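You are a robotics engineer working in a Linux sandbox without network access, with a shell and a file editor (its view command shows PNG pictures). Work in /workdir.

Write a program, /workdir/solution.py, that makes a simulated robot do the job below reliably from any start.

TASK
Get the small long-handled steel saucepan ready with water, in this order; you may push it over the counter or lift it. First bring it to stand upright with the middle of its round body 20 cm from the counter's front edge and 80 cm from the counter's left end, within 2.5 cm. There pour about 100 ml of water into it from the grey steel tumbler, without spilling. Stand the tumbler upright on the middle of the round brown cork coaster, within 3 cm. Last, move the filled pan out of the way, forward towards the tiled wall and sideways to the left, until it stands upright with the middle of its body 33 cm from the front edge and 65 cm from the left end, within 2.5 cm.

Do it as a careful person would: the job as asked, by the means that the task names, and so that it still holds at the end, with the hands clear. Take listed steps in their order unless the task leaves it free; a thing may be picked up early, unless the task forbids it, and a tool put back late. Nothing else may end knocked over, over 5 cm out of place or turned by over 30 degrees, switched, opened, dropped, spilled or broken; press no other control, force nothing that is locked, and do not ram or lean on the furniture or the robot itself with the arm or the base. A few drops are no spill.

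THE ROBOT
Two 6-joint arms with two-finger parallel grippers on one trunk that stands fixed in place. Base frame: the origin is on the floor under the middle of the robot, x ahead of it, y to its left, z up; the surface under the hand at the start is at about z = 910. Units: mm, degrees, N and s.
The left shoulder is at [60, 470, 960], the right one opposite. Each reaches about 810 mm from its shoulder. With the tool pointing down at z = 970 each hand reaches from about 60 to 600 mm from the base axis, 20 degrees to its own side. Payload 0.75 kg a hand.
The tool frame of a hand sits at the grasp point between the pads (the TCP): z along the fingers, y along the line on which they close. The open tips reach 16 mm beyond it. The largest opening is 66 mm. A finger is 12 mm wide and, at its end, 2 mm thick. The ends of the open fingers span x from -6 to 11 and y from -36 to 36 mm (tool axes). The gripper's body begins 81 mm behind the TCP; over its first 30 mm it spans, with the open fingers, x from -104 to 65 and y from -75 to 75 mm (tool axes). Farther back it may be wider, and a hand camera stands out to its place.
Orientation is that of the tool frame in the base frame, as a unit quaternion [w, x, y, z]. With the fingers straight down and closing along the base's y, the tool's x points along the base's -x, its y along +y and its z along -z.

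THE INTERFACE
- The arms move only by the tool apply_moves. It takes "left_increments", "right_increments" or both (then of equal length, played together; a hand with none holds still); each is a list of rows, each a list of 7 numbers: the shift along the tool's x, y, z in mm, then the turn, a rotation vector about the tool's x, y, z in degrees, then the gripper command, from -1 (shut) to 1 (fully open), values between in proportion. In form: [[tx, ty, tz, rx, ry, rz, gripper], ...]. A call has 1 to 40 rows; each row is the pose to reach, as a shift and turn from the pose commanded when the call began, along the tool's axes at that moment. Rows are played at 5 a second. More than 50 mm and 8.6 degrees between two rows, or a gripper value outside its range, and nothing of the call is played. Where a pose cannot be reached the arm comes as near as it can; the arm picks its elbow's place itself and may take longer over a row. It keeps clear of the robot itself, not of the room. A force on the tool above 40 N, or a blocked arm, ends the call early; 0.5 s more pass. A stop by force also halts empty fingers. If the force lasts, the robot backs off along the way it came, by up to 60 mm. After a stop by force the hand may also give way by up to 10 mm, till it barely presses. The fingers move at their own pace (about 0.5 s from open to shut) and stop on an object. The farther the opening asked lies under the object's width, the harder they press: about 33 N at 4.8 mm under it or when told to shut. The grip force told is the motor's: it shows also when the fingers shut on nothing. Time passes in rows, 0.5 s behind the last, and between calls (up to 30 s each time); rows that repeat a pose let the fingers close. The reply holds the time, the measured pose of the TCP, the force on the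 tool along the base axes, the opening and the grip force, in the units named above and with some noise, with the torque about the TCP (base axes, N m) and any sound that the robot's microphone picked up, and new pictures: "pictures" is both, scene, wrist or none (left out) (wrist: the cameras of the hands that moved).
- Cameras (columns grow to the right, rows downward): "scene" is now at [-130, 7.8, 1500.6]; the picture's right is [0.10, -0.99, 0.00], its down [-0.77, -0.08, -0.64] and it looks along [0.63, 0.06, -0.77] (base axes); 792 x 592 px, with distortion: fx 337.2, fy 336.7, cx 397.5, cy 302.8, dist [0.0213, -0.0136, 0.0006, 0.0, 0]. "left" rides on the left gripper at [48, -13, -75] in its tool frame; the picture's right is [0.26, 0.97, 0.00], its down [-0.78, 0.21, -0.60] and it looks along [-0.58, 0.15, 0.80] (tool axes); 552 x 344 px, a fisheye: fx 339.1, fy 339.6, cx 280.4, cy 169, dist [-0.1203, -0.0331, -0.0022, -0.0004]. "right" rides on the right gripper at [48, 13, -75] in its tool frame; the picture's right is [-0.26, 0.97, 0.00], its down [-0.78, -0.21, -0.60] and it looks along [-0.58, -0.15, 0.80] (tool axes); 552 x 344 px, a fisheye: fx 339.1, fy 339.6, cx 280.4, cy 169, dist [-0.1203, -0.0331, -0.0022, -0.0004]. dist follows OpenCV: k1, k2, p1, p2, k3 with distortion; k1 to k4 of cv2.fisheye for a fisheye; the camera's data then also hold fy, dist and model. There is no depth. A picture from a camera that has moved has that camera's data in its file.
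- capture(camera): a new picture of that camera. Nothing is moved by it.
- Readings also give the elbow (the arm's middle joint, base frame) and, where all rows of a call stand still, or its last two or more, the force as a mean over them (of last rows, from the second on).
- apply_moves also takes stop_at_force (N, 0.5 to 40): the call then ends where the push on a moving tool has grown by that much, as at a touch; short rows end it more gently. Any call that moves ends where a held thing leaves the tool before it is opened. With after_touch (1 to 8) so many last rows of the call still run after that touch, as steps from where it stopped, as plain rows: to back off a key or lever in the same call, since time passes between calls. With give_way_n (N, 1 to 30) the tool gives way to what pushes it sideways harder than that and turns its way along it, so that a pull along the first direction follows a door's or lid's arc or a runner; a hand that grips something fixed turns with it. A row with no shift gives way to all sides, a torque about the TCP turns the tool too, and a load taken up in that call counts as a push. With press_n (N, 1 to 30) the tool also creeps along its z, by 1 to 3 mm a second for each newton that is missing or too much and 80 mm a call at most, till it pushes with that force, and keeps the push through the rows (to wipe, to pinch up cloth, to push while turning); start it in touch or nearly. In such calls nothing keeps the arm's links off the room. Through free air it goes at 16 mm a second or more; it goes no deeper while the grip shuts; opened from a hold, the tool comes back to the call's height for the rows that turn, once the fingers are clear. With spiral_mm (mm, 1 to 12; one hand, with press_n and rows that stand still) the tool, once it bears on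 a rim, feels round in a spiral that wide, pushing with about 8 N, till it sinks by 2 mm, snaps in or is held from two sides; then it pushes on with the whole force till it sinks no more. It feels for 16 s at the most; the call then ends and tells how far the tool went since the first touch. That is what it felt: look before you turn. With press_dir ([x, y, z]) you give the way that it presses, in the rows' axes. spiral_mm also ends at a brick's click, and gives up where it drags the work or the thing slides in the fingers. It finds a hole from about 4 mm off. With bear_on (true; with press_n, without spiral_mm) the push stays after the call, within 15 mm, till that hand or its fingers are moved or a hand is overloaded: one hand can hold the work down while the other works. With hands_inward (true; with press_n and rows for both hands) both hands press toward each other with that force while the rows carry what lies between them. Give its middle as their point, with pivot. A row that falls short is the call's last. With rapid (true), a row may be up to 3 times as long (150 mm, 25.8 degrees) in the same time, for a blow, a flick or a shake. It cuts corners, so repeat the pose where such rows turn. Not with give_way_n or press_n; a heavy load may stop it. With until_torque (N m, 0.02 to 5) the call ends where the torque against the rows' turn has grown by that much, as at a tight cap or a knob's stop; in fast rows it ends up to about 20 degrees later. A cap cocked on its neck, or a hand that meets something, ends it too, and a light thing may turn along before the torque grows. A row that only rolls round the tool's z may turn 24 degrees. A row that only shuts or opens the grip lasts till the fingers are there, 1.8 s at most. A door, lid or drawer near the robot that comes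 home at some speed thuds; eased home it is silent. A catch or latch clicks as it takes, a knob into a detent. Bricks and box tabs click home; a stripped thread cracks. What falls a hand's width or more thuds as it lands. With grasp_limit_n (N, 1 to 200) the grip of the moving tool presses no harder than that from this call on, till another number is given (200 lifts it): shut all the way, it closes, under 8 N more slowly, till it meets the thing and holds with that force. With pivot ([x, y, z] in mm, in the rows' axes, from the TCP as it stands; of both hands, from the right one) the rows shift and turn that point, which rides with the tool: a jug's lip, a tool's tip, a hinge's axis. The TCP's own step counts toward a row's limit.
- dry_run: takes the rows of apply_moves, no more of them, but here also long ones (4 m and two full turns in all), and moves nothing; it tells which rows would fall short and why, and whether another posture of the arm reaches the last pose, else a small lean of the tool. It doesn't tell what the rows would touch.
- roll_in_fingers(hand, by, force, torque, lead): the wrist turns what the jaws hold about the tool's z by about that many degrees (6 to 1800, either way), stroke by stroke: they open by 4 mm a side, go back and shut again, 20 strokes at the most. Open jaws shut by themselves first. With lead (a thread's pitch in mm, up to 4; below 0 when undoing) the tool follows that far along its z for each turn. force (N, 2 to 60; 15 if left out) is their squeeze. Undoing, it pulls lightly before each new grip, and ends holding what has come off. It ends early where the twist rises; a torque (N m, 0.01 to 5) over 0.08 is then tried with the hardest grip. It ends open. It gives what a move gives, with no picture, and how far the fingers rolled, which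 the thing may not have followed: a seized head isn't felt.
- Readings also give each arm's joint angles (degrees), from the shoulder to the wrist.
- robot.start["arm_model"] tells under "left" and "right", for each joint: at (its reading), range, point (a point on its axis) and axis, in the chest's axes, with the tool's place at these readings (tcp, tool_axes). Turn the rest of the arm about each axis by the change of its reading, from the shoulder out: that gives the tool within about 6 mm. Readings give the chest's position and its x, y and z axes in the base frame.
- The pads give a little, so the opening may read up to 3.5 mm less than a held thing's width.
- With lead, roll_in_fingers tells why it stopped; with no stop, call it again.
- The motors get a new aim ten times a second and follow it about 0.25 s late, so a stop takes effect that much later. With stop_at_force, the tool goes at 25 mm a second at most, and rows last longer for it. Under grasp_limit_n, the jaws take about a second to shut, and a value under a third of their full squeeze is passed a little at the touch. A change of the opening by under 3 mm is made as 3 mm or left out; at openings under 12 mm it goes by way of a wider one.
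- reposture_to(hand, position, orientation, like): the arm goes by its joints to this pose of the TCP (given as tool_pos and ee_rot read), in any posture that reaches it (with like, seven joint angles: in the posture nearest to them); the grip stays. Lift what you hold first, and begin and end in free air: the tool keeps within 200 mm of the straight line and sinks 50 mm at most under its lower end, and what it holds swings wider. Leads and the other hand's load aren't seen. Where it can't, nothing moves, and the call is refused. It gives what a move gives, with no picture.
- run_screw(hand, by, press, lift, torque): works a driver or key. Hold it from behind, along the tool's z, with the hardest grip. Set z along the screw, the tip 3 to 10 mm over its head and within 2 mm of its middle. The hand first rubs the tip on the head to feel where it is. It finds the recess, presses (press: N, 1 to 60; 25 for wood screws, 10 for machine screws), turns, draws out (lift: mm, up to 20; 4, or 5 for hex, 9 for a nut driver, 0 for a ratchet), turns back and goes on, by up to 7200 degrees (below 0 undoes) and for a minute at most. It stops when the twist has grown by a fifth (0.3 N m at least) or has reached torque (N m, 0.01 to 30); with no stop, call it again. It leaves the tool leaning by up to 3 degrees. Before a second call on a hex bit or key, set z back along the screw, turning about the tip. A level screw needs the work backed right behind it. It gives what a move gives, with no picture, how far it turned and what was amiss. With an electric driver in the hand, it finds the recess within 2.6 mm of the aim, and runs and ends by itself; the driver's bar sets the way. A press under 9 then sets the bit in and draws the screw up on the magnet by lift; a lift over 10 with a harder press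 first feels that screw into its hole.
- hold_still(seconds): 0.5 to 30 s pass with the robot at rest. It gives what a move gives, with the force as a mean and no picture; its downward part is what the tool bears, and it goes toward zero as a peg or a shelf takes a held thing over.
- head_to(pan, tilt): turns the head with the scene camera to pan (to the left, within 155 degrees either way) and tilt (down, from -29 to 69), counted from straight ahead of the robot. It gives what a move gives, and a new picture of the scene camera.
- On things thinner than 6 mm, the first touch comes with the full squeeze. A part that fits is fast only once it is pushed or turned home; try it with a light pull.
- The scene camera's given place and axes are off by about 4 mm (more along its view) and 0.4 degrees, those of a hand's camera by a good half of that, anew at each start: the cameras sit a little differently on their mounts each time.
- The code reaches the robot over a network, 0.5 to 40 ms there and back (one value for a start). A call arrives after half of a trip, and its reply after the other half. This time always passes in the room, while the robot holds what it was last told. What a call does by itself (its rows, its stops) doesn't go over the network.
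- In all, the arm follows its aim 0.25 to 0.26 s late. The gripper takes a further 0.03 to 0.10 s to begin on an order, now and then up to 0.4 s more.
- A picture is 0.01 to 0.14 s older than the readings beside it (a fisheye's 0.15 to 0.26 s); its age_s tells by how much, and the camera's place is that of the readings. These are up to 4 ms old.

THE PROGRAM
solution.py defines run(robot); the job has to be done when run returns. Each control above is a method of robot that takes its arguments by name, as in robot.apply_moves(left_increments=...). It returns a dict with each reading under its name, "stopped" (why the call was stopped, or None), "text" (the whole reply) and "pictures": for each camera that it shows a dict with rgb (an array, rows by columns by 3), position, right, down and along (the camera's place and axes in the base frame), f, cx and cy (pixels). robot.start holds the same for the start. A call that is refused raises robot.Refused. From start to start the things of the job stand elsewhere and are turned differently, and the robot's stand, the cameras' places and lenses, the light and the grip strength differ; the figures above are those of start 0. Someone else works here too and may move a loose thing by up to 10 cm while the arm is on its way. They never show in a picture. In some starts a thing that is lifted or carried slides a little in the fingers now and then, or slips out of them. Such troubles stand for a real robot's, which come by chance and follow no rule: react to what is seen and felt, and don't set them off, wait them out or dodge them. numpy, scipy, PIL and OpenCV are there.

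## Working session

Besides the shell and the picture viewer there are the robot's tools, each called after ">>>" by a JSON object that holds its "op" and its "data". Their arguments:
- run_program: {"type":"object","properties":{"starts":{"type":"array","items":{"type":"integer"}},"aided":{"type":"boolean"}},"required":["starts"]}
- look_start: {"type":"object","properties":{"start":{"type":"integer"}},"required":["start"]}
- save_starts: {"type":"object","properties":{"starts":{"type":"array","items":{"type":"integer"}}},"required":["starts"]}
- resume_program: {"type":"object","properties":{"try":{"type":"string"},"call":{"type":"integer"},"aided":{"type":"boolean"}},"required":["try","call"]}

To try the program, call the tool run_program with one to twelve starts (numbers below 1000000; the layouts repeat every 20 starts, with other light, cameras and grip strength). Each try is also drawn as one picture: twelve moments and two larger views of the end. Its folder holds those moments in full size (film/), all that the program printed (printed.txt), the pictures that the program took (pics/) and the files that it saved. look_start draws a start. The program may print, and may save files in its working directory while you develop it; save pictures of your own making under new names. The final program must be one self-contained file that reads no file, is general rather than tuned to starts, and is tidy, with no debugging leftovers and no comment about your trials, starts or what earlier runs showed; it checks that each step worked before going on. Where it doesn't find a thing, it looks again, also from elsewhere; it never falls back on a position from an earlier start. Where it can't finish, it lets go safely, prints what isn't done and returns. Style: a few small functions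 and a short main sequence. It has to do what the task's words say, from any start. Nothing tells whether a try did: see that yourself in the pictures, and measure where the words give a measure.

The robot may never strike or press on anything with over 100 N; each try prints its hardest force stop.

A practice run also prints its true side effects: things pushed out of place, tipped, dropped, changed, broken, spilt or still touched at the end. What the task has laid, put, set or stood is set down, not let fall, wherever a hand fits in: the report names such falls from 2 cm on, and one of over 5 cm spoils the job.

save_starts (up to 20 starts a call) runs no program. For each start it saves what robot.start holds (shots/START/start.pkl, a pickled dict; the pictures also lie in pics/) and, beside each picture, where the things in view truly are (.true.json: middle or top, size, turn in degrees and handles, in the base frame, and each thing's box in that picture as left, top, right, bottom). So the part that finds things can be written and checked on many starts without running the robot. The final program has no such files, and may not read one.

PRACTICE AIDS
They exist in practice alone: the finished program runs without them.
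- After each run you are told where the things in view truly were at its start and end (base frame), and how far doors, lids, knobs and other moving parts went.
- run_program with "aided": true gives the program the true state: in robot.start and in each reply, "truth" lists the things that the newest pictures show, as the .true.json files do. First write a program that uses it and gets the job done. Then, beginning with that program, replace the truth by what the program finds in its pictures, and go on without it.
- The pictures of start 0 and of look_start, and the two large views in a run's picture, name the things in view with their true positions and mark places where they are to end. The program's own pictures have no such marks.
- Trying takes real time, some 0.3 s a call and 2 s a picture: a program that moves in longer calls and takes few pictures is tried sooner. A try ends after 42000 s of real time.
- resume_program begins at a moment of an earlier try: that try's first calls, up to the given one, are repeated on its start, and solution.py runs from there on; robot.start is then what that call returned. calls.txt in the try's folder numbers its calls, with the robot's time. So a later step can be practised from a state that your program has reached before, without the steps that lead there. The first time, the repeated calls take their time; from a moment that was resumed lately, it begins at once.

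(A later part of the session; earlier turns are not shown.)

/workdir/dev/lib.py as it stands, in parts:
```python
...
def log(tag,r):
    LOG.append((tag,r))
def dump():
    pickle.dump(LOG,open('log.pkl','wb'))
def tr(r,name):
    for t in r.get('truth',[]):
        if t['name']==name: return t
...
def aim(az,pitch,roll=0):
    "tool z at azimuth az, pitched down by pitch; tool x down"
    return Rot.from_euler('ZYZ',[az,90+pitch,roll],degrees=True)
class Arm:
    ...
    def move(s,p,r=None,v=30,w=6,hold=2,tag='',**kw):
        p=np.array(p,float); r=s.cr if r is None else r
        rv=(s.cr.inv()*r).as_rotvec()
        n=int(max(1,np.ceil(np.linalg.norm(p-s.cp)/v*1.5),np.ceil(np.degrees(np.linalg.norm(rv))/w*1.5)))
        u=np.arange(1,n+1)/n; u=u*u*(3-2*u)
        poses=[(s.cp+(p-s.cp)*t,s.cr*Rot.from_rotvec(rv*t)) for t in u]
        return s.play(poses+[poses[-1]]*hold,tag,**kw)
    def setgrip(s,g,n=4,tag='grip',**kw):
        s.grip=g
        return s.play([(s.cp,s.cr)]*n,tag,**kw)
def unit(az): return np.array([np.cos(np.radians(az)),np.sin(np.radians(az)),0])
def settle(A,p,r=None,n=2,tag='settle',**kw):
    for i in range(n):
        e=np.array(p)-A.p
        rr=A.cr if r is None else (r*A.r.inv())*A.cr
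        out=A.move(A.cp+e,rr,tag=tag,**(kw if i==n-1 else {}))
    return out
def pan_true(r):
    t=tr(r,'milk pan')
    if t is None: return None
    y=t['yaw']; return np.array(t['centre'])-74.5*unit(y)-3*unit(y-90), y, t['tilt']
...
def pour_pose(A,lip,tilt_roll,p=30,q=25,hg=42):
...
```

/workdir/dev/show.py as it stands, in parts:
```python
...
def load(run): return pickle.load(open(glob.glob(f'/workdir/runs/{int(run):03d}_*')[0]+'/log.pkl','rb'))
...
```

View /tmp/a.png

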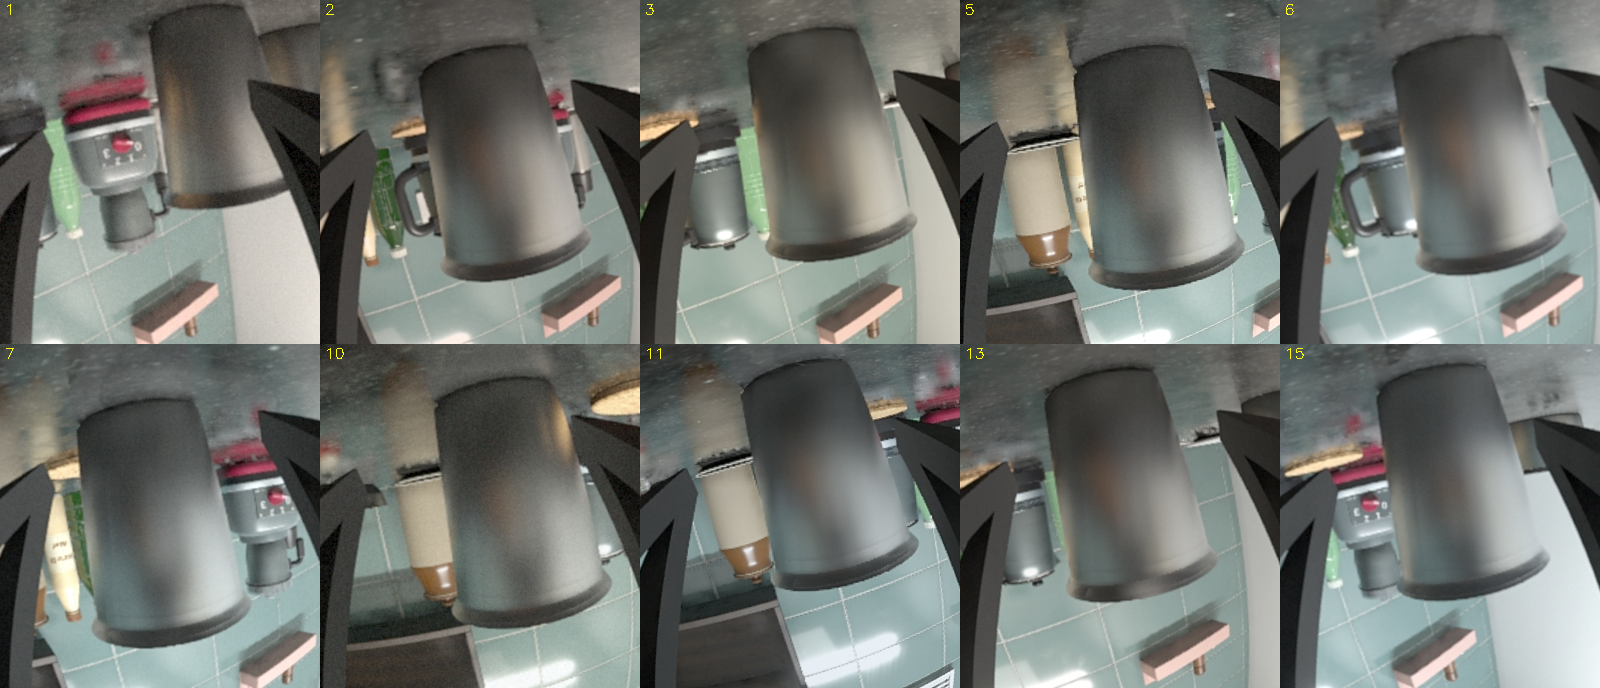

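```bash
cd /workdir/dev && cat > e5.py <<'EOF'
def run(robot):
    import builtins
    pr=builtins.print
    f=open('out.txt','w'); globals()['print']=lambda *a: pr(*a,file=f)
    try: go(robot)
    finally: dump(); f.close()
def go(robot):
    log('start',robot.start)
    R=Arm(robot,'right'); L=Arm(robot,'left')
    r=robot.head_to(pan=12,tilt=42)
    T=np.array(tr(robot.start,'steel tumbler')['centre']); T[2]=910
    P,_,_=pan_true(r); P[2]=910
    r=L.move(P-unit(L.az(P))*95+Z*130,aim(L.az(P),80),tag='l0',pictures='both')
    r=L.move(P-unit(L.az(P))*110+Z*125,aim(L.az(P),80),tag='l0',pictures='both')
    P,_,_=pan_true(r); P[2]=910
    la=L.az(P)
    def gauge(k):
        L.move(P-unit(la)*80+Z*140,aim(la,82),tag='near%d'%k,hold=4,pictures='both')
        L.move(P-unit(la)*170+Z*160,aim(la,72),tag='far%d'%k,hold=4,pictures='wrist')
    gauge(0)
    az=R.az(T); d=unit(az)
    R.move(T-d*25+Z*160,aim(az,88),tag='top',pictures='both')
    r=R.move(T-d*110+Z*90,aim(az,30),tag='p30',pictures='both')
    T=np.array(tr(r,'steel tumbler')['centre']); T[2]=910; print(T)
    az=R.az(T); d=unit(az); T0=T.copy(); T=T-unit(az+90)*2
    r=R.move(T-d*70+Z*50,aim(az,26),tag='pre',v=15)
    r=settle(R,T-d*70+Z*44,aim(az,26),n=3,pictures='both'); print(tr(r,'steel tumbler'))
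    r=R.move(R.cp+d*35,v=10,tag='in1',pictures='both'); print(tr(r,'steel tumbler'))
    r=R.move(R.cp+(T+Z*44+d*3-R.p),v=10,tag='in2',pictures='both'); print(tr(r,'steel tumbler'))
    r=R.setgrip(-1,n=5,pictures='both'); print(tr(r,'steel tumbler'))
    home=R.cp.copy(),R.cr
    r=R.move(R.cp+Z*130,v=8,tag='lift',pictures='both'); print(tr(r,'steel tumbler'))
    s=unit(R.az(P)+90)
    lip=P-s*15
    pos,ori,t=pour_pose(R,lip-s*90+Z*200,-5,p=26,q=15); wait=pos,ori
    r=R.move(pos,ori,v=20,w=3,tag='wait',pictures='both'); print(t,tr(r,'steel tumbler'))
    for k,roll in enumerate([-58,-68,-76,-84]):
        pos,ori,t=pour_pose(R,lip+Z*190,-30,p=26,q=12)
        r=R.move(pos,ori,v=20,w=4,tag='over')
        pos,ori,t=pour_pose(R,lip+Z*140,roll,p=26,q=12)
        r=R.move(pos,ori,v=10,w=1.5,hold=12,tag='pour%d'%(k+1),pictures='both'); print(t,tr(r,'steel tumbler'))
        log('lpour%d'%(k+1),robot.capture(camera='left'))
        pos,ori,t=pour_pose(R,lip+Z*190,-30,p=26,q=12)
        r=R.move(pos,ori,v=15,w=4,tag='back')
        R.move(*wait,v=20,w=4,tag='wait')
        gauge(k+1)
    R.move(home[0]+Z*130,home[1],v=20,w=3)
    R.move(home[0]+Z*3,home[1],v=8,w=3,tag='down',pictures='both')
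    R.setgrip(1,pictures='both')
    R.move(R.cp-d*80,v=10,tag='out',pictures='both')
    R.move(T-d*110+Z*110,aim(az,45),v=15,tag='p45')
    R.move(T-d*25+Z*160,aim(az,88),tag='top_after',pictures='both')
EOF
cat lib.py e5.py > ../solution.py
```

```text
(no output)
```

>>> {"op": "run_program", "data": {"starts": [0], "aided": true}}

```text
start 0: the program ran to its end; ended at 171 s after 54 calls; force stops 3, the hardest at 40 N; side effects: steel tumbler tipped; steel tumbler is still touched; picture: runs/007_start0/film.png
truly, at the start (base frame, mm): milk pan middle [444.0, 203.0, 959.0], turned 90.0 degrees; granite counter top [670.0, -100.0, 910.0], turned -90.0 degrees; steel tumbler middle [436.0, -160.0, 957.0], turned -61.0 degrees; coaster middle [595.0, -35.0, 913.0], turned -2.0 degrees
truly, at the end (base frame, mm): milk pan middle [453.0, 188.0, 959.0], turned 85.0 degrees; granite counter top [670.0, -100.0, 910.0], turned -90.0 degrees; steel tumbler middle [397.0, -200.0, 1155.0], turned -61.0 degrees; coaster middle [595.0, -35.0, 913.0], turned -2.0 degrees; kitchen scale middle [660.0, 420.0, 919.0], turned -86.0 degrees; teaspoon middle [655.0, -405.0, 918.0], turned 6.0 degrees; grinder dial middle [752.0, 131.0, 982.0], turned to 0.0 degrees (shut 0.0, open 144.0)
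truly, parts that move: kitchen scale tare button slides from 0 (shut) to 2 (open) mm: -0 at the start, -0 to -0 on the way, -0 at the end; grinder dial turns from 0 (shut) to 144 (open) degrees: 0 at the start, 0 to 0 on the way, 0 at the end; kettle switch turns from 0 (shut) to 14 (open) degrees: 0 at the start, 0 to 0 on the way, 0 at the end; kettle lid turns from 0 (shut) to 82 (open) degrees: -0 at the start, -0 to -0 on the way, -0 at the end
```

```bash
cd /workdir/dev; grep -E "^(l0|near|far|top|p30|p45|pre|in2|grip|lift|wait|over|pour|back|down|out| +t=)" ../runs/007_start0/out.txt | sed -E 's/T=\[[^]]*\] //; s/gf=[0-9.]+ //; s/ +/ /g' | cut -c1-200; python3 - <<'EOF'
from show import *
for tag,r in load(7):
    x=[(k,v) for k,v in r.items() if ' hand' in k]
    if x or r['stopped']: print(tag,r['stopped'],x)
EOF
```

```text
l0 t=4.3 l p=[ 371.8 191.4 1035.3] err=[ 1.5 -0.5 -4.7] rerr=[0.4 0.4 0.1] q=[41.8, 5.2, 0.0, 88.8, 0.0, 76.7, 0.1] F=[9.2, -8.9, 4.5] op=65.9 stop=None
l0 t=5.4 l p=[ 361.8 201.1 1026.4] err=[ 2.7 -0.8 -8.6] rerr=[0.7 0.9 0.2] q=[41.7, 3.0, 0.0, 93.2, 0.0, 74.9, 0.0] F=[12.3, -12.0, 4.0] op=65.9 stop=None
near0 t=7.1 l p=[ 381.7 183.6 1051.4] err=[0.3 1.7 1.4] rerr=[-0.4 -0.4 0.2] q=[41.6, 8.1, 0.0, 81.9, 0.2, 81.5, -0.2] F=[-10.6, 10.9, -6.4] op=65.9 stop=None
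far0 t=9.4 l p=[ 316.3 239.8 1064.7] err=[ 1.9 -2.2 -5.3] rerr=[0.3 0.6 0.1] q=[41.8, -13.9, 0.0, 105.8, 0.1, 70.9, 0.0] F=[8.9, -10.2, 6.4] op=65.9 stop=None
top t=13.8 r p=[ 417.2 -177.3 1068.9] err=[ 0.5 -1.4 -1.1] rerr=[-0.6 0.1 -0.1] q=[39.5, 20.4, 0.0, 60.3, -0.4, 97.7, 0.0] F=[-1.9, -2.0, 1.6] op=65.9 stop=None
p30 t=17.7 r p=[ 353.9 -229.4 994.7] err=[ 2.8 0.6 -5.3] rerr=[-1. 0.9 -0.1] q=[39.3, -19.1, 0.0, 142.3, 0.2, -1.9, -0.6] F=[10.7, 9.0, 0.3] op=65.9 stop=None
pre t=19.8 r p=[ 381. -209.6 957.8] err=[-2.3 -3.5 -2.2] rerr=[-0.7 0.1 -0.1] q=[39.0, -6.0, 0.0, 142.4, -0.3, -19.8, -0.4] F=[-8.7, -8.6, 3.9] op=65.9 stop=None
in2 t=27.5 r p=[ 440.5 -159.8 954.1] err=[-1. -2.8 -1.8] rerr=[-0.4 0.2 0.2] q=[38.8, 7.1, 0.0, 127.2, -3.1, -18.5, 2.5] F=[-9.3, -8.7, 1.2] op=65.9 stop=None
grip t=29.2 r p=[ 440.6 -159.4 953.8] err=[-0.9 -2.4 -2.1] rerr=[-0.4 0.2 0.2] q=[38.8, 7.2, 0.0, 127.1, -2.9, -18.6, 2.3] F=[-5.6, -6.4, 3.5] op=60.7 stop=None
lift t=35.2 r p=[ 441.1 -154.8 1063.3] err=[ -0.4 2.2 -22.6] rerr=[-2. 1.8 0.1] q=[39.6, -4.1, 0.0, 114.9, 0.8, 7.3, -1.0] F=[0.1, 1.6, -12.2] op=60.7 stop=None
wait t=40.5 r p=[ 573.3 91.6 1053.8] err=[ 1.1 -0.8 -14.1] rerr=[-1.4 0.8 -0.4] q=[47.7, 50.5, 0.0, 38.3, -1.3, 17.8, -4.1] F=[-23.5, -27.3, -6.6] op=60.7 stop=None
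over t=42.2 r p=[ 551. 104.7 1025.9] err=[ 39.2 -8.5 -50.2] rerr=[ 4.3 13.9 -6.3] q=[49.5, 49.3, 0.0, 45.5, -0.8, 12.7, -15.2] F=[-22.8, -25.1, -4.8] op=60.7 stop=stopped in row 7 (right hand): the fo
pour1 t=50.8 r p=[ 518.1 106.4 1030.7] err=[ 2.8 2.3 -21.7] rerr=[-0.7 1.9 -0.8] q=[51.7, 43.1, 0.0, 58.4, -18.8, 2.5, -37.5] F=[8.9, 29.0, -3.9] op=60.7 stop=None
pour1 t=54.3 r p=[ 517.3 106.9 1031.4] err=[ 2.6 2.8 -21.3] rerr=[-0.7 1.5 -0.6] q=[51.8, 43.0, 0.0, 58.6, -18.2, 2.1, -39.0] F=[8.1, 21.0, -3.9] op=60.5 stop=None
back t=57.4 r p=[ 516.2 112.4 1058.2] err=[ 4.4 -0.8 -17.9] rerr=[-1.4 1. -0.7] q=[52.1, 42.8, 0.0, 53.6, -4.2, 7.3, -25.8] F=[-6.9, -12.7, -7.5] op=60.5 stop=None
wait t=60.3 r p=[ 572.4 92.2 1068.7] err=[ 0.2 -0.2 0.8] rerr=[ 0.1 0.3 -0.3] q=[47.7, 50.0, 0.0, 37.5, -0.4, 17.7, -4.3] F=[-23.8, -27.5, -8.0] op=60.5 stop=None
near1 t=62.6 l p=[ 381.3 182.2 1048.7] err=[-0.1 0.3 -1.3] rerr=[-0.1 0.2 0.2] q=[41.7, 8.7, 0.0, 81.5, 0.2, 82.0, 0.0] F=[-9.9, 9.7, -6.4] op=65.9 stop=None
far1 t=65.0 l p=[ 318.1 239. 1061.8] err=[ 3.7 -3. -8.2] rerr=[0.7 1.3 0.2] q=[41.7, -13.2, 0.0, 105.5, 0.3, 71.0, -0.1] F=[10.3, -9.4, 5.1] op=65.9 stop=None
over t=66.5 r p=[ 556.2 100.3 1039.6] err=[ 44.4 -12.9 -36.5] rerr=[ 7.3 15.7 -7.9] q=[49.1, 48.8, 0.0, 44.4, -2.1, 13.3, -10.6] F=[-21.9, -26.3, -5.6] op=60.5 stop=stopped in row 6 (right hand): the 
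pour2 t=75.1 r p=[ 528. 105.9 1028.6] err=[ 5.3 2.4 -29.1] rerr=[-1.4 2. -0.3] q=[51.0, 44.7, 0.0, 55.1, -6.1, 5.2, -49.4] F=[17.8, 28.4, -3.1] op=60.5 stop=None
pour2 t=81.4 r p=[ 519.2 105.9 1035.4] err=[ 5.6 1.5 -27.2] rerr=[-1.6 1.7 -0.3] q=[51.4, 43.0, 0.0, 57.5, 0.1, 3.9, -67.8] F=[17.2, 20.1, -4.9] op=60.5 stop=None
back t=85.3 r p=[ 516.4 112.2 1056.7] err=[ 4.6 -1. -19.4] rerr=[-1.1 1.2 -0.5] q=[51.9, 42.9, 0.0, 53.9, -1.4, 6.9, -28.4] F=[-7.9, -9.3, -7.3] op=60.5 stop=None
wait t=88.2 r p=[ 572.6 91.9 1068.1] err=[ 0.4 -0.5 0.2] rerr=[ 0.1 0.4 -0.1] q=[47.6, 50.0, 0.0, 37.6, 0.4, 17.6, -5.1] F=[-21.0, -22.0, -5.8] op=60.5 stop=None
near2 t=90.5 l p=[ 384.5 181.8 1042.8] err=[ 3.1 -0.1 -7.2] rerr=[0.5 0.9 0.1] q=[41.5, 9.8, 0.0, 81.0, 0.3, 82.3, -0.3] F=[-11.1, 10.7, -6.9] op=65.9 stop=None
far2 t=92.8 l p=[ 321.1 237. 1056.8] err=[ 6.7 -5. -13.2] rerr=[1.5 2.1 0.1] q=[41.6, -11.8, 0.0, 104.9, 0.3, 71.4, -0.3] F=[10.3, -8.8, 3.7] op=65.9 stop=None
over t=94.4 r p=[ 558.2 98.6 1041.3] err=[ 46.4 -14.6 -34.8] rerr=[ 7.7 16. -7.8] q=[48.8, 48.8, 0.0, 44.2, -0.6, 13.3, -11.6] F=[-20.9, -25.1, -6.5] op=60.5 stop=stopped in row 6 (right hand): the fo
pour3 t=102.9 r p=[ 533.1 104.6 1031.2] err=[ 6. 1.3 -29.5] rerr=[-1.7 1.6 -0.6] q=[50.8, 45.2, 0.0, 53.4, -9.6, 6.8, -45.1] F=[18.6, 27.8, -2.8] op=60.5 stop=None
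pour3 t=110.8 r p=[ 518. 106.4 1044.1] err=[ 6.2 0.9 -26.1] rerr=[-1.6 1.4 -0.4] q=[51.6, 42.5, 0.0, 56.8, -2.2, 4.9, -73.8] F=[12.1, 14.8, -4.0] op=60.5 stop=None
back t=115.4 r p=[ 515.8 112.3 1067.1] err=[ 4. -0.9 -9. ] rerr=[-0.7 0.2 -0.5] q=[52.0, 42.4, 0.0, 53.4, -2.5, 6.9, -27.8] F=[-8.6, -13.6, -6.0] op=60.5 stop=None
wait t=118.3 r p=[ 572.8 92.2 1068.9] err=[ 0.6 -0.2 1. ] rerr=[ 0.1 0. -0. ] q=[47.6, 50.1, 0.0, 37.3, 0.3, 17.5, -5.2] F=[-19.4, -18.7, -4.7] op=60.5 stop=None
near3 t=120.6 l p=[ 387.4 179.6 1034.3] err=[ 6. -2.3 -15.7] rerr=[1.2 1.6 0.1] q=[41.5, 11.3, 0.0, 80.5, 0.2, 82.4, -0.3] F=[-11.2, 11.8, -6.9] op=65.9 stop=None
far3 t=122.9 l p=[ 323.5 235.3 1050.6] err=[ 9.1 -6.7 -19.4] rerr=[2.5 3. 0.2] q=[41.5, -10.3, 0.0, 104.4, 0.3, 71.8, -0.3] F=[10.9, -10.0, 5.3] op=65.9 stop=None
over t=125.8 r p=[ 518.7 115.7 1048. ] err=[ 6.9 2.5 -28.1] rerr=[-1.8 1.5 -0.4] q=[52.0, 44.4, 0.0, 52.4, -1.3, 7.6, -28.7] F=[18.3, 22.1, -2.3] op=60.5 stop=None
pour4 t=134.3 r p=[ 514.1 111.7 1050.2] err=[ 4.5 3.4 -27.1] rerr=[-1.9 1.4 -0.1] q=[52.0, 42.7, 0.0, 55.1, 0.4, 6.5, -75.5] F=[14.5, 20.7, -2.8] op=60.5 stop=None
pour4 t=140.1 r p=[ 514.2 109.9 1051.9] err=[ 5.1 2.5 -25.6] rerr=[-1.8 1.1 -0.3] q=[52.0, 42.2, 0.0, 55.7, -2.6, 6.1, -81.7] F=[8.1, 8.1, -5.6] op=60.3 stop=None
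back t=145.2 r p=[ 515.9 112. 1071.8] err=[ 4.1 -1.2 -4.3] rerr=[-0.5 0.2 -0.5] q=[52.0, 42.2, 0.0, 53.0, -2.7, 7.4, -27.4] F=[-5.5, -10.3, -3.3] op=60.3 stop=None
wait t=148.1 r p=[ 572. 92.5 1070.6] err=[-0.2 0.1 2.7] rerr=[-0.1 -0.4 0. ] q=[47.7, 49.9, 0.0, 37.4, -0.3, 17.5, -5.0] F=[-24.3, -25.6, -6.8] op=60.3 stop=None
near4 t=150.4 l p=[ 387. 179.1 1034.9] err=[ 5.6 -2.8 -15.1] rerr=[1.1 1.7 0.1] q=[41.5, 11.3, 0.0, 80.4, 0.3, 82.4, -0.3] F=[-10.7, 10.6, -6.3] op=65.9 stop=None
far4 t=152.7 l p=[ 324.5 236.8 1048.4] err=[ 10.1 -5.2 -21.6] rerr=[2.2 2.9 0.1] q=[41.2, -10.5, 0.0, 105.1, 0.4, 71.1, -0.7] F=[10.6, -10.8, 4.9] op=65.9 stop=None
 t=158.1 r p=[ 443.8 -154. 1078.1] err=[ 2.3 3. -7.8] rerr=[ 0.3 0.7 -0.2] q=[39.2, -4.8, 0.0, 114.2, 5.4, 6.3, -4.8] F=[11.4, 11.2, -0.5] op=60.3 stop=None
down t=160.2 r p=[ 442.2 -158.9 1064.5] err=[ 0.7 -1.9 105.6] rerr=[ 1. -0.6 -0.6] q=[39.0, -4.7, 0.0, 117.8, 16.4, 1.2, -15.9] F=[2.3, -0.8, 5.7] op=60.3 stop=None
grip t=162.1 r p=[ 441.9 -158.8 1064. ] err=[ 0.4 -1.8 105.1] rerr=[ 0.9 -0.6 -0.5] q=[39.1, -4.7, 0.0, 117.8, 16.4, 1.3, -16.0] F=[-1.1, 0.5, -1.9] op=66.1 stop=None
out t=165.5 r p=[ 382.1 -207.5 1053.1] err=[ 2.3 0.4 94.2] rerr=[ 0.2 0.3 -0.6] q=[39.1, -18.3, 0.0, 132.9, 18.8, 1.0, -18.2] F=[10.9, 10.6, -1.8] op=66.1 stop=None
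p45 t=168.0 r p=[ 350.5 -234.1 1110.3] err=[-1.9 -2.6 90.3] rerr=[-0. 0.7 -0.3] q=[38.7, -23.6, 0.0, 114.7, 0.9, 44.5, -0.6] F=[-1.4, 0.5, -10.1] op=66.1 stop=None
top_after t=170.7 r p=[ 416.4 -182.4 1170.5] err=[ -1.6 -5. 100.5] rerr=[ 1.5 -1.1 -0.5] q=[38.8, 32.4, 0.0, 18.6, 0.5, 125.2, 0.0] F=[-12.4, -10.9, -12.1] op=66.1 stop=None
over stopped in row 7 (right hand): the force on the tool passed its limit at 40 N (the readings are from after the stop); the commanded pose is now the measured one [('stopped in row 7 (right hand)', 'the force on the tool passed its limit at 40 N (the readings are from after the stop); the commanded pose is now the measured one')]
over stopped in row 6 (right hand): the force on the tool passed its limit at 40 N (the readings are from after the stop); the commanded pose is now the measured one [('stopped in row 6 (right hand)', 'the force on the tool passed its limit at 40 N (the readings are from after the stop); the commanded pose is now the measured one')]
over stopped in row 6 (right hand): the force on the tool passed its limit at 40 N (the readings are from after the stop); the commanded pose is now the measured one [('stopped in row 6 (right hand)', 'the force on the tool passed its limit at 40 N (the readings are from after the stop); the commanded pose is now the measured one')]
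down None [('right hand out of reach, approached as far as the arm can', "row 8 (row 8: the arm can't take that pose from this posture; short by 4.0 mm and 0.0 degrees)")]
top_after None [('right hand out of reach, approached as far as the arm can', 'row 11 (row 11: joint 5 at its end (1 is at the shoulder); short by 3.0 mm and 1.0 degrees)')]
```

```bash
cd /workdir; ls; ls dev runs; cat dev/lib.py; cat dev/vis.py
```

```text
dev
pics
runs
shots
solution.py
start0
dev:
cam.py
e1.py
e2.py
e3.py
e4.py
e5.py
lib.py
manh.py
show.py
t1.py
t2.py
t3.py
t4.py
t5.py
vis.py

runs:
002_start1
003_start0
004_start0
005_start0
006_start1
006_start10
006_start11
006_start13
006_start15
006_start17
006_start18
006_start2
006_start3
006_start5
006_start6
006_start7
007_start0
import numpy as np, cv2, pickle
from scipy.spatial.transform import Rotation as Rot
np.set_printoptions(precision=1,suppress=True)
LOG=[]
def log(tag,r):
    LOG.append((tag,r))
def dump():
    pickle.dump(LOG,open('log.pkl','wb'))
def tr(r,name):
    for t in r.get('truth',[]):
        if t['name']==name: return t
def quat(q): return Rot.from_quat([q[1],q[2],q[3],q[0]])
def aim(az,pitch,roll=0):
    "tool z at azimuth az, pitched down by pitch; tool x down"
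    return Rot.from_euler('ZYZ',[az,90+pitch,roll],degrees=True)
class Arm:
    def __init__(s,robot,side):
        s.robot,s.side=robot,side
        s.read(robot.start); s.cp,s.cr=s.p.copy(),s.r; s.grip=1
        s.shoulder=np.array([60,470 if side=='left' else -470,960.])
    def read(s,r):
        s.p=np.array(r[s.side+'_tool_pos']); s.r=quat(r[s.side+'_ee_rot']); s.last=r
    def az(s,p): return np.degrees(np.arctan2(p[1]-s.shoulder[1],p[0]-s.shoulder[0]))
    def play(s,poses,tag='',**kw):
        for i in range(0,len(poses),40):
            part=poses[i:i+40]
            rows=[[*s.cr.inv().apply(p-s.cp),*(s.cr.inv()*r).as_rotvec(degrees=True),s.grip] for p,r in part]
            k=dict(kw)
            if i+40<len(poses): k.pop('pictures',None)
            r=s.robot.apply_moves(**{s.side+'_increments':[[float(x) for x in w] for w in rows]},**k)
            s.read(r); s.cp,s.cr=part[-1]
            e=s.p-s.cp; er=(s.r*s.cr.inv()).as_rotvec(degrees=True)
            print(f"{tag:10s} t={r['time_s']:.1f} {s.side[0]} p={s.p} err={e} rerr={er} q={r[s.side+'_joint angles']} F={r[s.side+'_wrist_force']} T={r[s.side+'_torque']} op={r[s.side+'_opening']} gf={r[s.side+'_grasp_force']} stop={r['stopped']}")
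            log(tag,r)
            if r['stopped']:
                print(r['text']); s.cp,s.cr=s.p.copy(),s.r; break
        return r
    def move(s,p,r=None,v=30,w=6,hold=2,tag='',**kw):
        p=np.array(p,float); r=s.cr if r is None else r
        rv=(s.cr.inv()*r).as_rotvec()
        n=int(max(1,np.ceil(np.linalg.norm(p-s.cp)/v*1.5),np.ceil(np.degrees(np.linalg.norm(rv))/w*1.5)))
        u=np.arange(1,n+1)/n; u=u*u*(3-2*u)
        poses=[(s.cp+(p-s.cp)*t,s.cr*Rot.from_rotvec(rv*t)) for t in u]
        return s.play(poses+[poses[-1]]*hold,tag,**kw)
    def setgrip(s,g,n=4,tag='grip',**kw):
        s.grip=g
        return s.play([(s.cp,s.cr)]*n,tag,**kw)
def unit(az): return np.array([np.cos(np.radians(az)),np.sin(np.radians(az)),0])
def settle(A,p,r=None,n=2,tag='settle',**kw):
    for i in range(n):
        e=np.array(p)-A.p
        rr=A.cr if r is None else (r*A.r.inv())*A.cr
        out=A.move(A.cp+e,rr,tag=tag,**(kw if i==n-1 else {}))
    return out
def pan_true(r):
    t=tr(r,'milk pan')
    if t is None: return None
    y=t['yaw']; return np.array(t['centre'])-74.5*unit(y)-3*unit(y-90), y, t['tilt']
Z=np.array([0,0,1.])
def pour_pose(A,lip,tilt_roll,p=30,q=25,hg=42):
    "pose that holds the tumbler's lowest lip point at lip, rolled by tilt_roll"
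    a_t=np.array([-np.cos(np.radians(p)),0,-np.sin(np.radians(p))])
    pos=np.array(lip,float)
    for i in range(4):
        r=aim(A.az(pos),q,tilt_roll)
        a=r.apply(a_t)
        side=unit(A.az(pos)+90)
        dn=-Z+a*a[2]+1e-3*side*0; dn=dn/np.linalg.norm(dn)
        pos=lip-dn*37.5-a*(93-hg)
    return pos,r,np.degrees(np.arccos(a[2]))
import numpy as np
import cv2
from scipy import ndimage, optimize
from scipy.spatial.transform import Rotation

UP = np.array([0., 0., 1.])
TOP = 910.
SLAB = 36.
PAN_R, PAN_H = 69.5, 70.
CUP_R, CUP_H = 37.5, 93.
MAT_R, MAT_H = 50., 6.


def heading(deg):
    a = np.radians(deg)
    return np.stack([np.cos(a), np.sin(a), 0 * a], -1)


class View:
    """A picture with its camera: projects points, casts rays and samples brightness."""

    def __init__(self, pic):
        self.rgb = np.asarray(pic["rgb"], np.float32)
        self.grey = self.rgb.mean(2)
        self.eye = np.array(pic["position"], float)
        self.axes = np.array([pic["right"], pic["down"], pic["along"]], float)
        self.matrix = np.array([[pic["f"], 0, pic["cx"]], [0, pic["fy"], pic["cy"]], [0, 0, 1.]])
        self.dist = np.array(pic["dist"], float)
        self.fisheye = pic["model"] == "fisheye"

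    def pixels(self, points):
        x, y, z = np.moveaxis((points - self.eye) @ self.axes.T, -1, 0)
        k = self.dist
        if self.fisheye:
            r = np.hypot(x, y) + 1e-9
            t = np.minimum(np.arctan2(r, z), 1.25)
            s = t * np.polyval([*k[::-1], 1], t * t) / r
            u, v = x * s, y * s
        else:
            x, y = x / np.maximum(z, 1), y / np.maximum(z, 1)
            r2 = np.minimum(x * x + y * y, 3)
            s = np.polyval([k[4], k[1], k[0], 1], r2)
            u = x * s + 2 * k[2] * x * y + k[3] * (r2 + 2 * x * x)
            v = y * s + 2 * k[3] * x * y + k[2] * (r2 + 2 * y * y)
        return np.stack([u, v, np.ones_like(u)], -1) @ self.matrix[:2].T

    def rays(self, pixels):
        undo = cv2.fisheye.undistortPoints if self.fisheye else cv2.undistortPoints
        flat = undo(np.array(pixels, float).reshape(-1, 1, 2), self.matrix, self.dist)[:, 0]
        rays = np.c_[flat, np.ones(len(flat))] @ self.axes
        return rays / np.linalg.norm(rays, axis=1, keepdims=True)

    def sample(self, points, image=None):
        u, v = np.moveaxis(self.pixels(points), -1, 0)
        return ndimage.map_coordinates(self.grey if image is None else image, [v, u], order=1, cval=np.nan)

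    def level(self):
        """Turn the camera's axes so that the room's straight lines run along the base axes."""
        ends = cv2.createLineSegmentDetector().detect(self.grey.astype(np.uint8))[0].reshape(-1, 2, 2)
        length = np.linalg.norm(ends[:, 0] - ends[:, 1], axis=1)
        ends, length = ends[length > 15], length[length > 15]
        a, b = self.rays(ends[:, 0]), self.rays(ends[:, 1])
        normal = np.cross(a, b)
        normal /= np.linalg.norm(normal, axis=1, keepdims=True)
        lever = np.sqrt(1.01 - ((a + b) / 2) ** 2)
        turn, each = Rotation.identity(), np.arange(len(a))
        for width in (0.02, 0.015, 0.01, 0.007, 0.005, 0.005, 0.005):
            n = turn.apply(normal)
            axis = (np.abs(n) / lever).argmin(1)
            miss = (n / lever)[each, axis]
            slope = np.cross(n, np.eye(3)[axis]) / lever[each, axis, None]
            weighted = slope.T * length ** 1.5 / (1 + (miss / width) ** 2) ** 2
            turn = Rotation.from_rotvec(-np.linalg.solve(weighted @ slope + 100 * np.eye(3), weighted @ miss)) * turn
        self.axes = turn.apply(self.axes)
        return turn


def grid(xs, ys, z):
    return np.stack(np.meshgrid(xs, ys, [z], indexing="ij"), -1)[:, :, 0]


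def step_place(profiles, places, reach=3):
    """Where the profiles (one a column) step up most, by their median, and by how much."""
    step = np.nan_to_num(profiles[2 * reach:] - profiles[:-2 * reach]).clip(-40, 40)
    score = step.mean(1)
    best = int(score.argmax())
    near = slice(max(best - 2 * reach, 0), best + 2 * reach + 1)
    weight = (score[near] - score[best] / 2).clip(0)
    return float(places[reach:-reach][near] @ weight / weight.sum()), score[best]


def find_front(view):
    xs = np.arange(600., 150, -1)
    wood = view.rgb[..., 0] - view.rgb[..., 2]
    return step_place(view.sample(grid(xs, np.arange(-400., 500, 5), TOP - SLAB), wood), xs)


def find_left(view, front):
    ys = np.arange(450., 1250, 1.5)
    return step_place(view.sample(grid(np.arange(front + 30, front + 720, 5), ys, TOP)).T, ys)


def ring_scores(view, image, height, pairs, xs, ys, cap):
    """For each centre of a grid: how much brighter the image is all round on one radius than on another."""
    step = xs[1] - xs[0]
    pad = int(np.max(pairs) / step) + 2
    wide = [a[0] + step * np.arange(-pad, len(a) + pad) for a in (xs, ys)]
    flat = view.sample(grid(*wide, TOP + height), image)

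    def shifted(offset):
        i, j = np.rint(offset[:2] / step).astype(int) + pad
        return flat[i:i + len(xs), j:j + len(ys)]

    ways = heading(np.arange(0, 360, 7.5))
    return np.min([np.mean([np.nan_to_num(shifted(way * light) - shifted(way * dark)).clip(-cap, cap) for way in ways], 0)
                   for light, dark in pairs], 0) / cap


def find_round(view, image, height, pairs, cap, area, ret=False):
    xs, ys = (np.arange(lo, hi, 2.) for lo, hi in area)
    score = ring_scores(view, image, height, pairs, xs, ys, cap)
    i, j = np.unravel_index(score.argmax(), score.shape)
    best = score[i, j]
    score[max(i-15,0):i+15,max(j-15,0):j+15]=0
    i2,j2=np.unravel_index(score.argmax(), score.shape); second=(round(score.max(),2),xs[i2],ys[j2])
    xs, ys = xs[i] + np.arange(-8, 8.1, .5), ys[j] + np.arange(-8, 8.1, .5)
    fine = ring_scores(view, image, height, pairs, xs, ys, 3 * cap)
    weight = (fine - 0.8 * fine.max()).clip(0)
    return np.tensordot(weight, grid(xs, ys, TOP), 2) / weight.sum(), best, second


def logbright(view):
    return np.log(view.grey + 12)

def cork(view):
    return np.log((view.rgb[..., 0] + 25) / (view.rgb[..., 2] + 25))

def find_pan(view, area):
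    return find_round(view, logbright(view), PAN_H, [(PAN_R - 3, PAN_R + 4), (PAN_R - 25, PAN_R + 15)], 0.5, area)

def find_cup(view, area):
    return find_round(view, logbright(view), CUP_H, [(CUP_R - 2, CUP_R + 4), (CUP_R - 2, CUP_R - 11)], 0.4, area)

def find_mat(view, area):
    return find_round(view, cork(view), MAT_H, [(MAT_R - 4, MAT_R + 4), (MAT_R / 2, MAT_R + 10)], 0.25, area)
```

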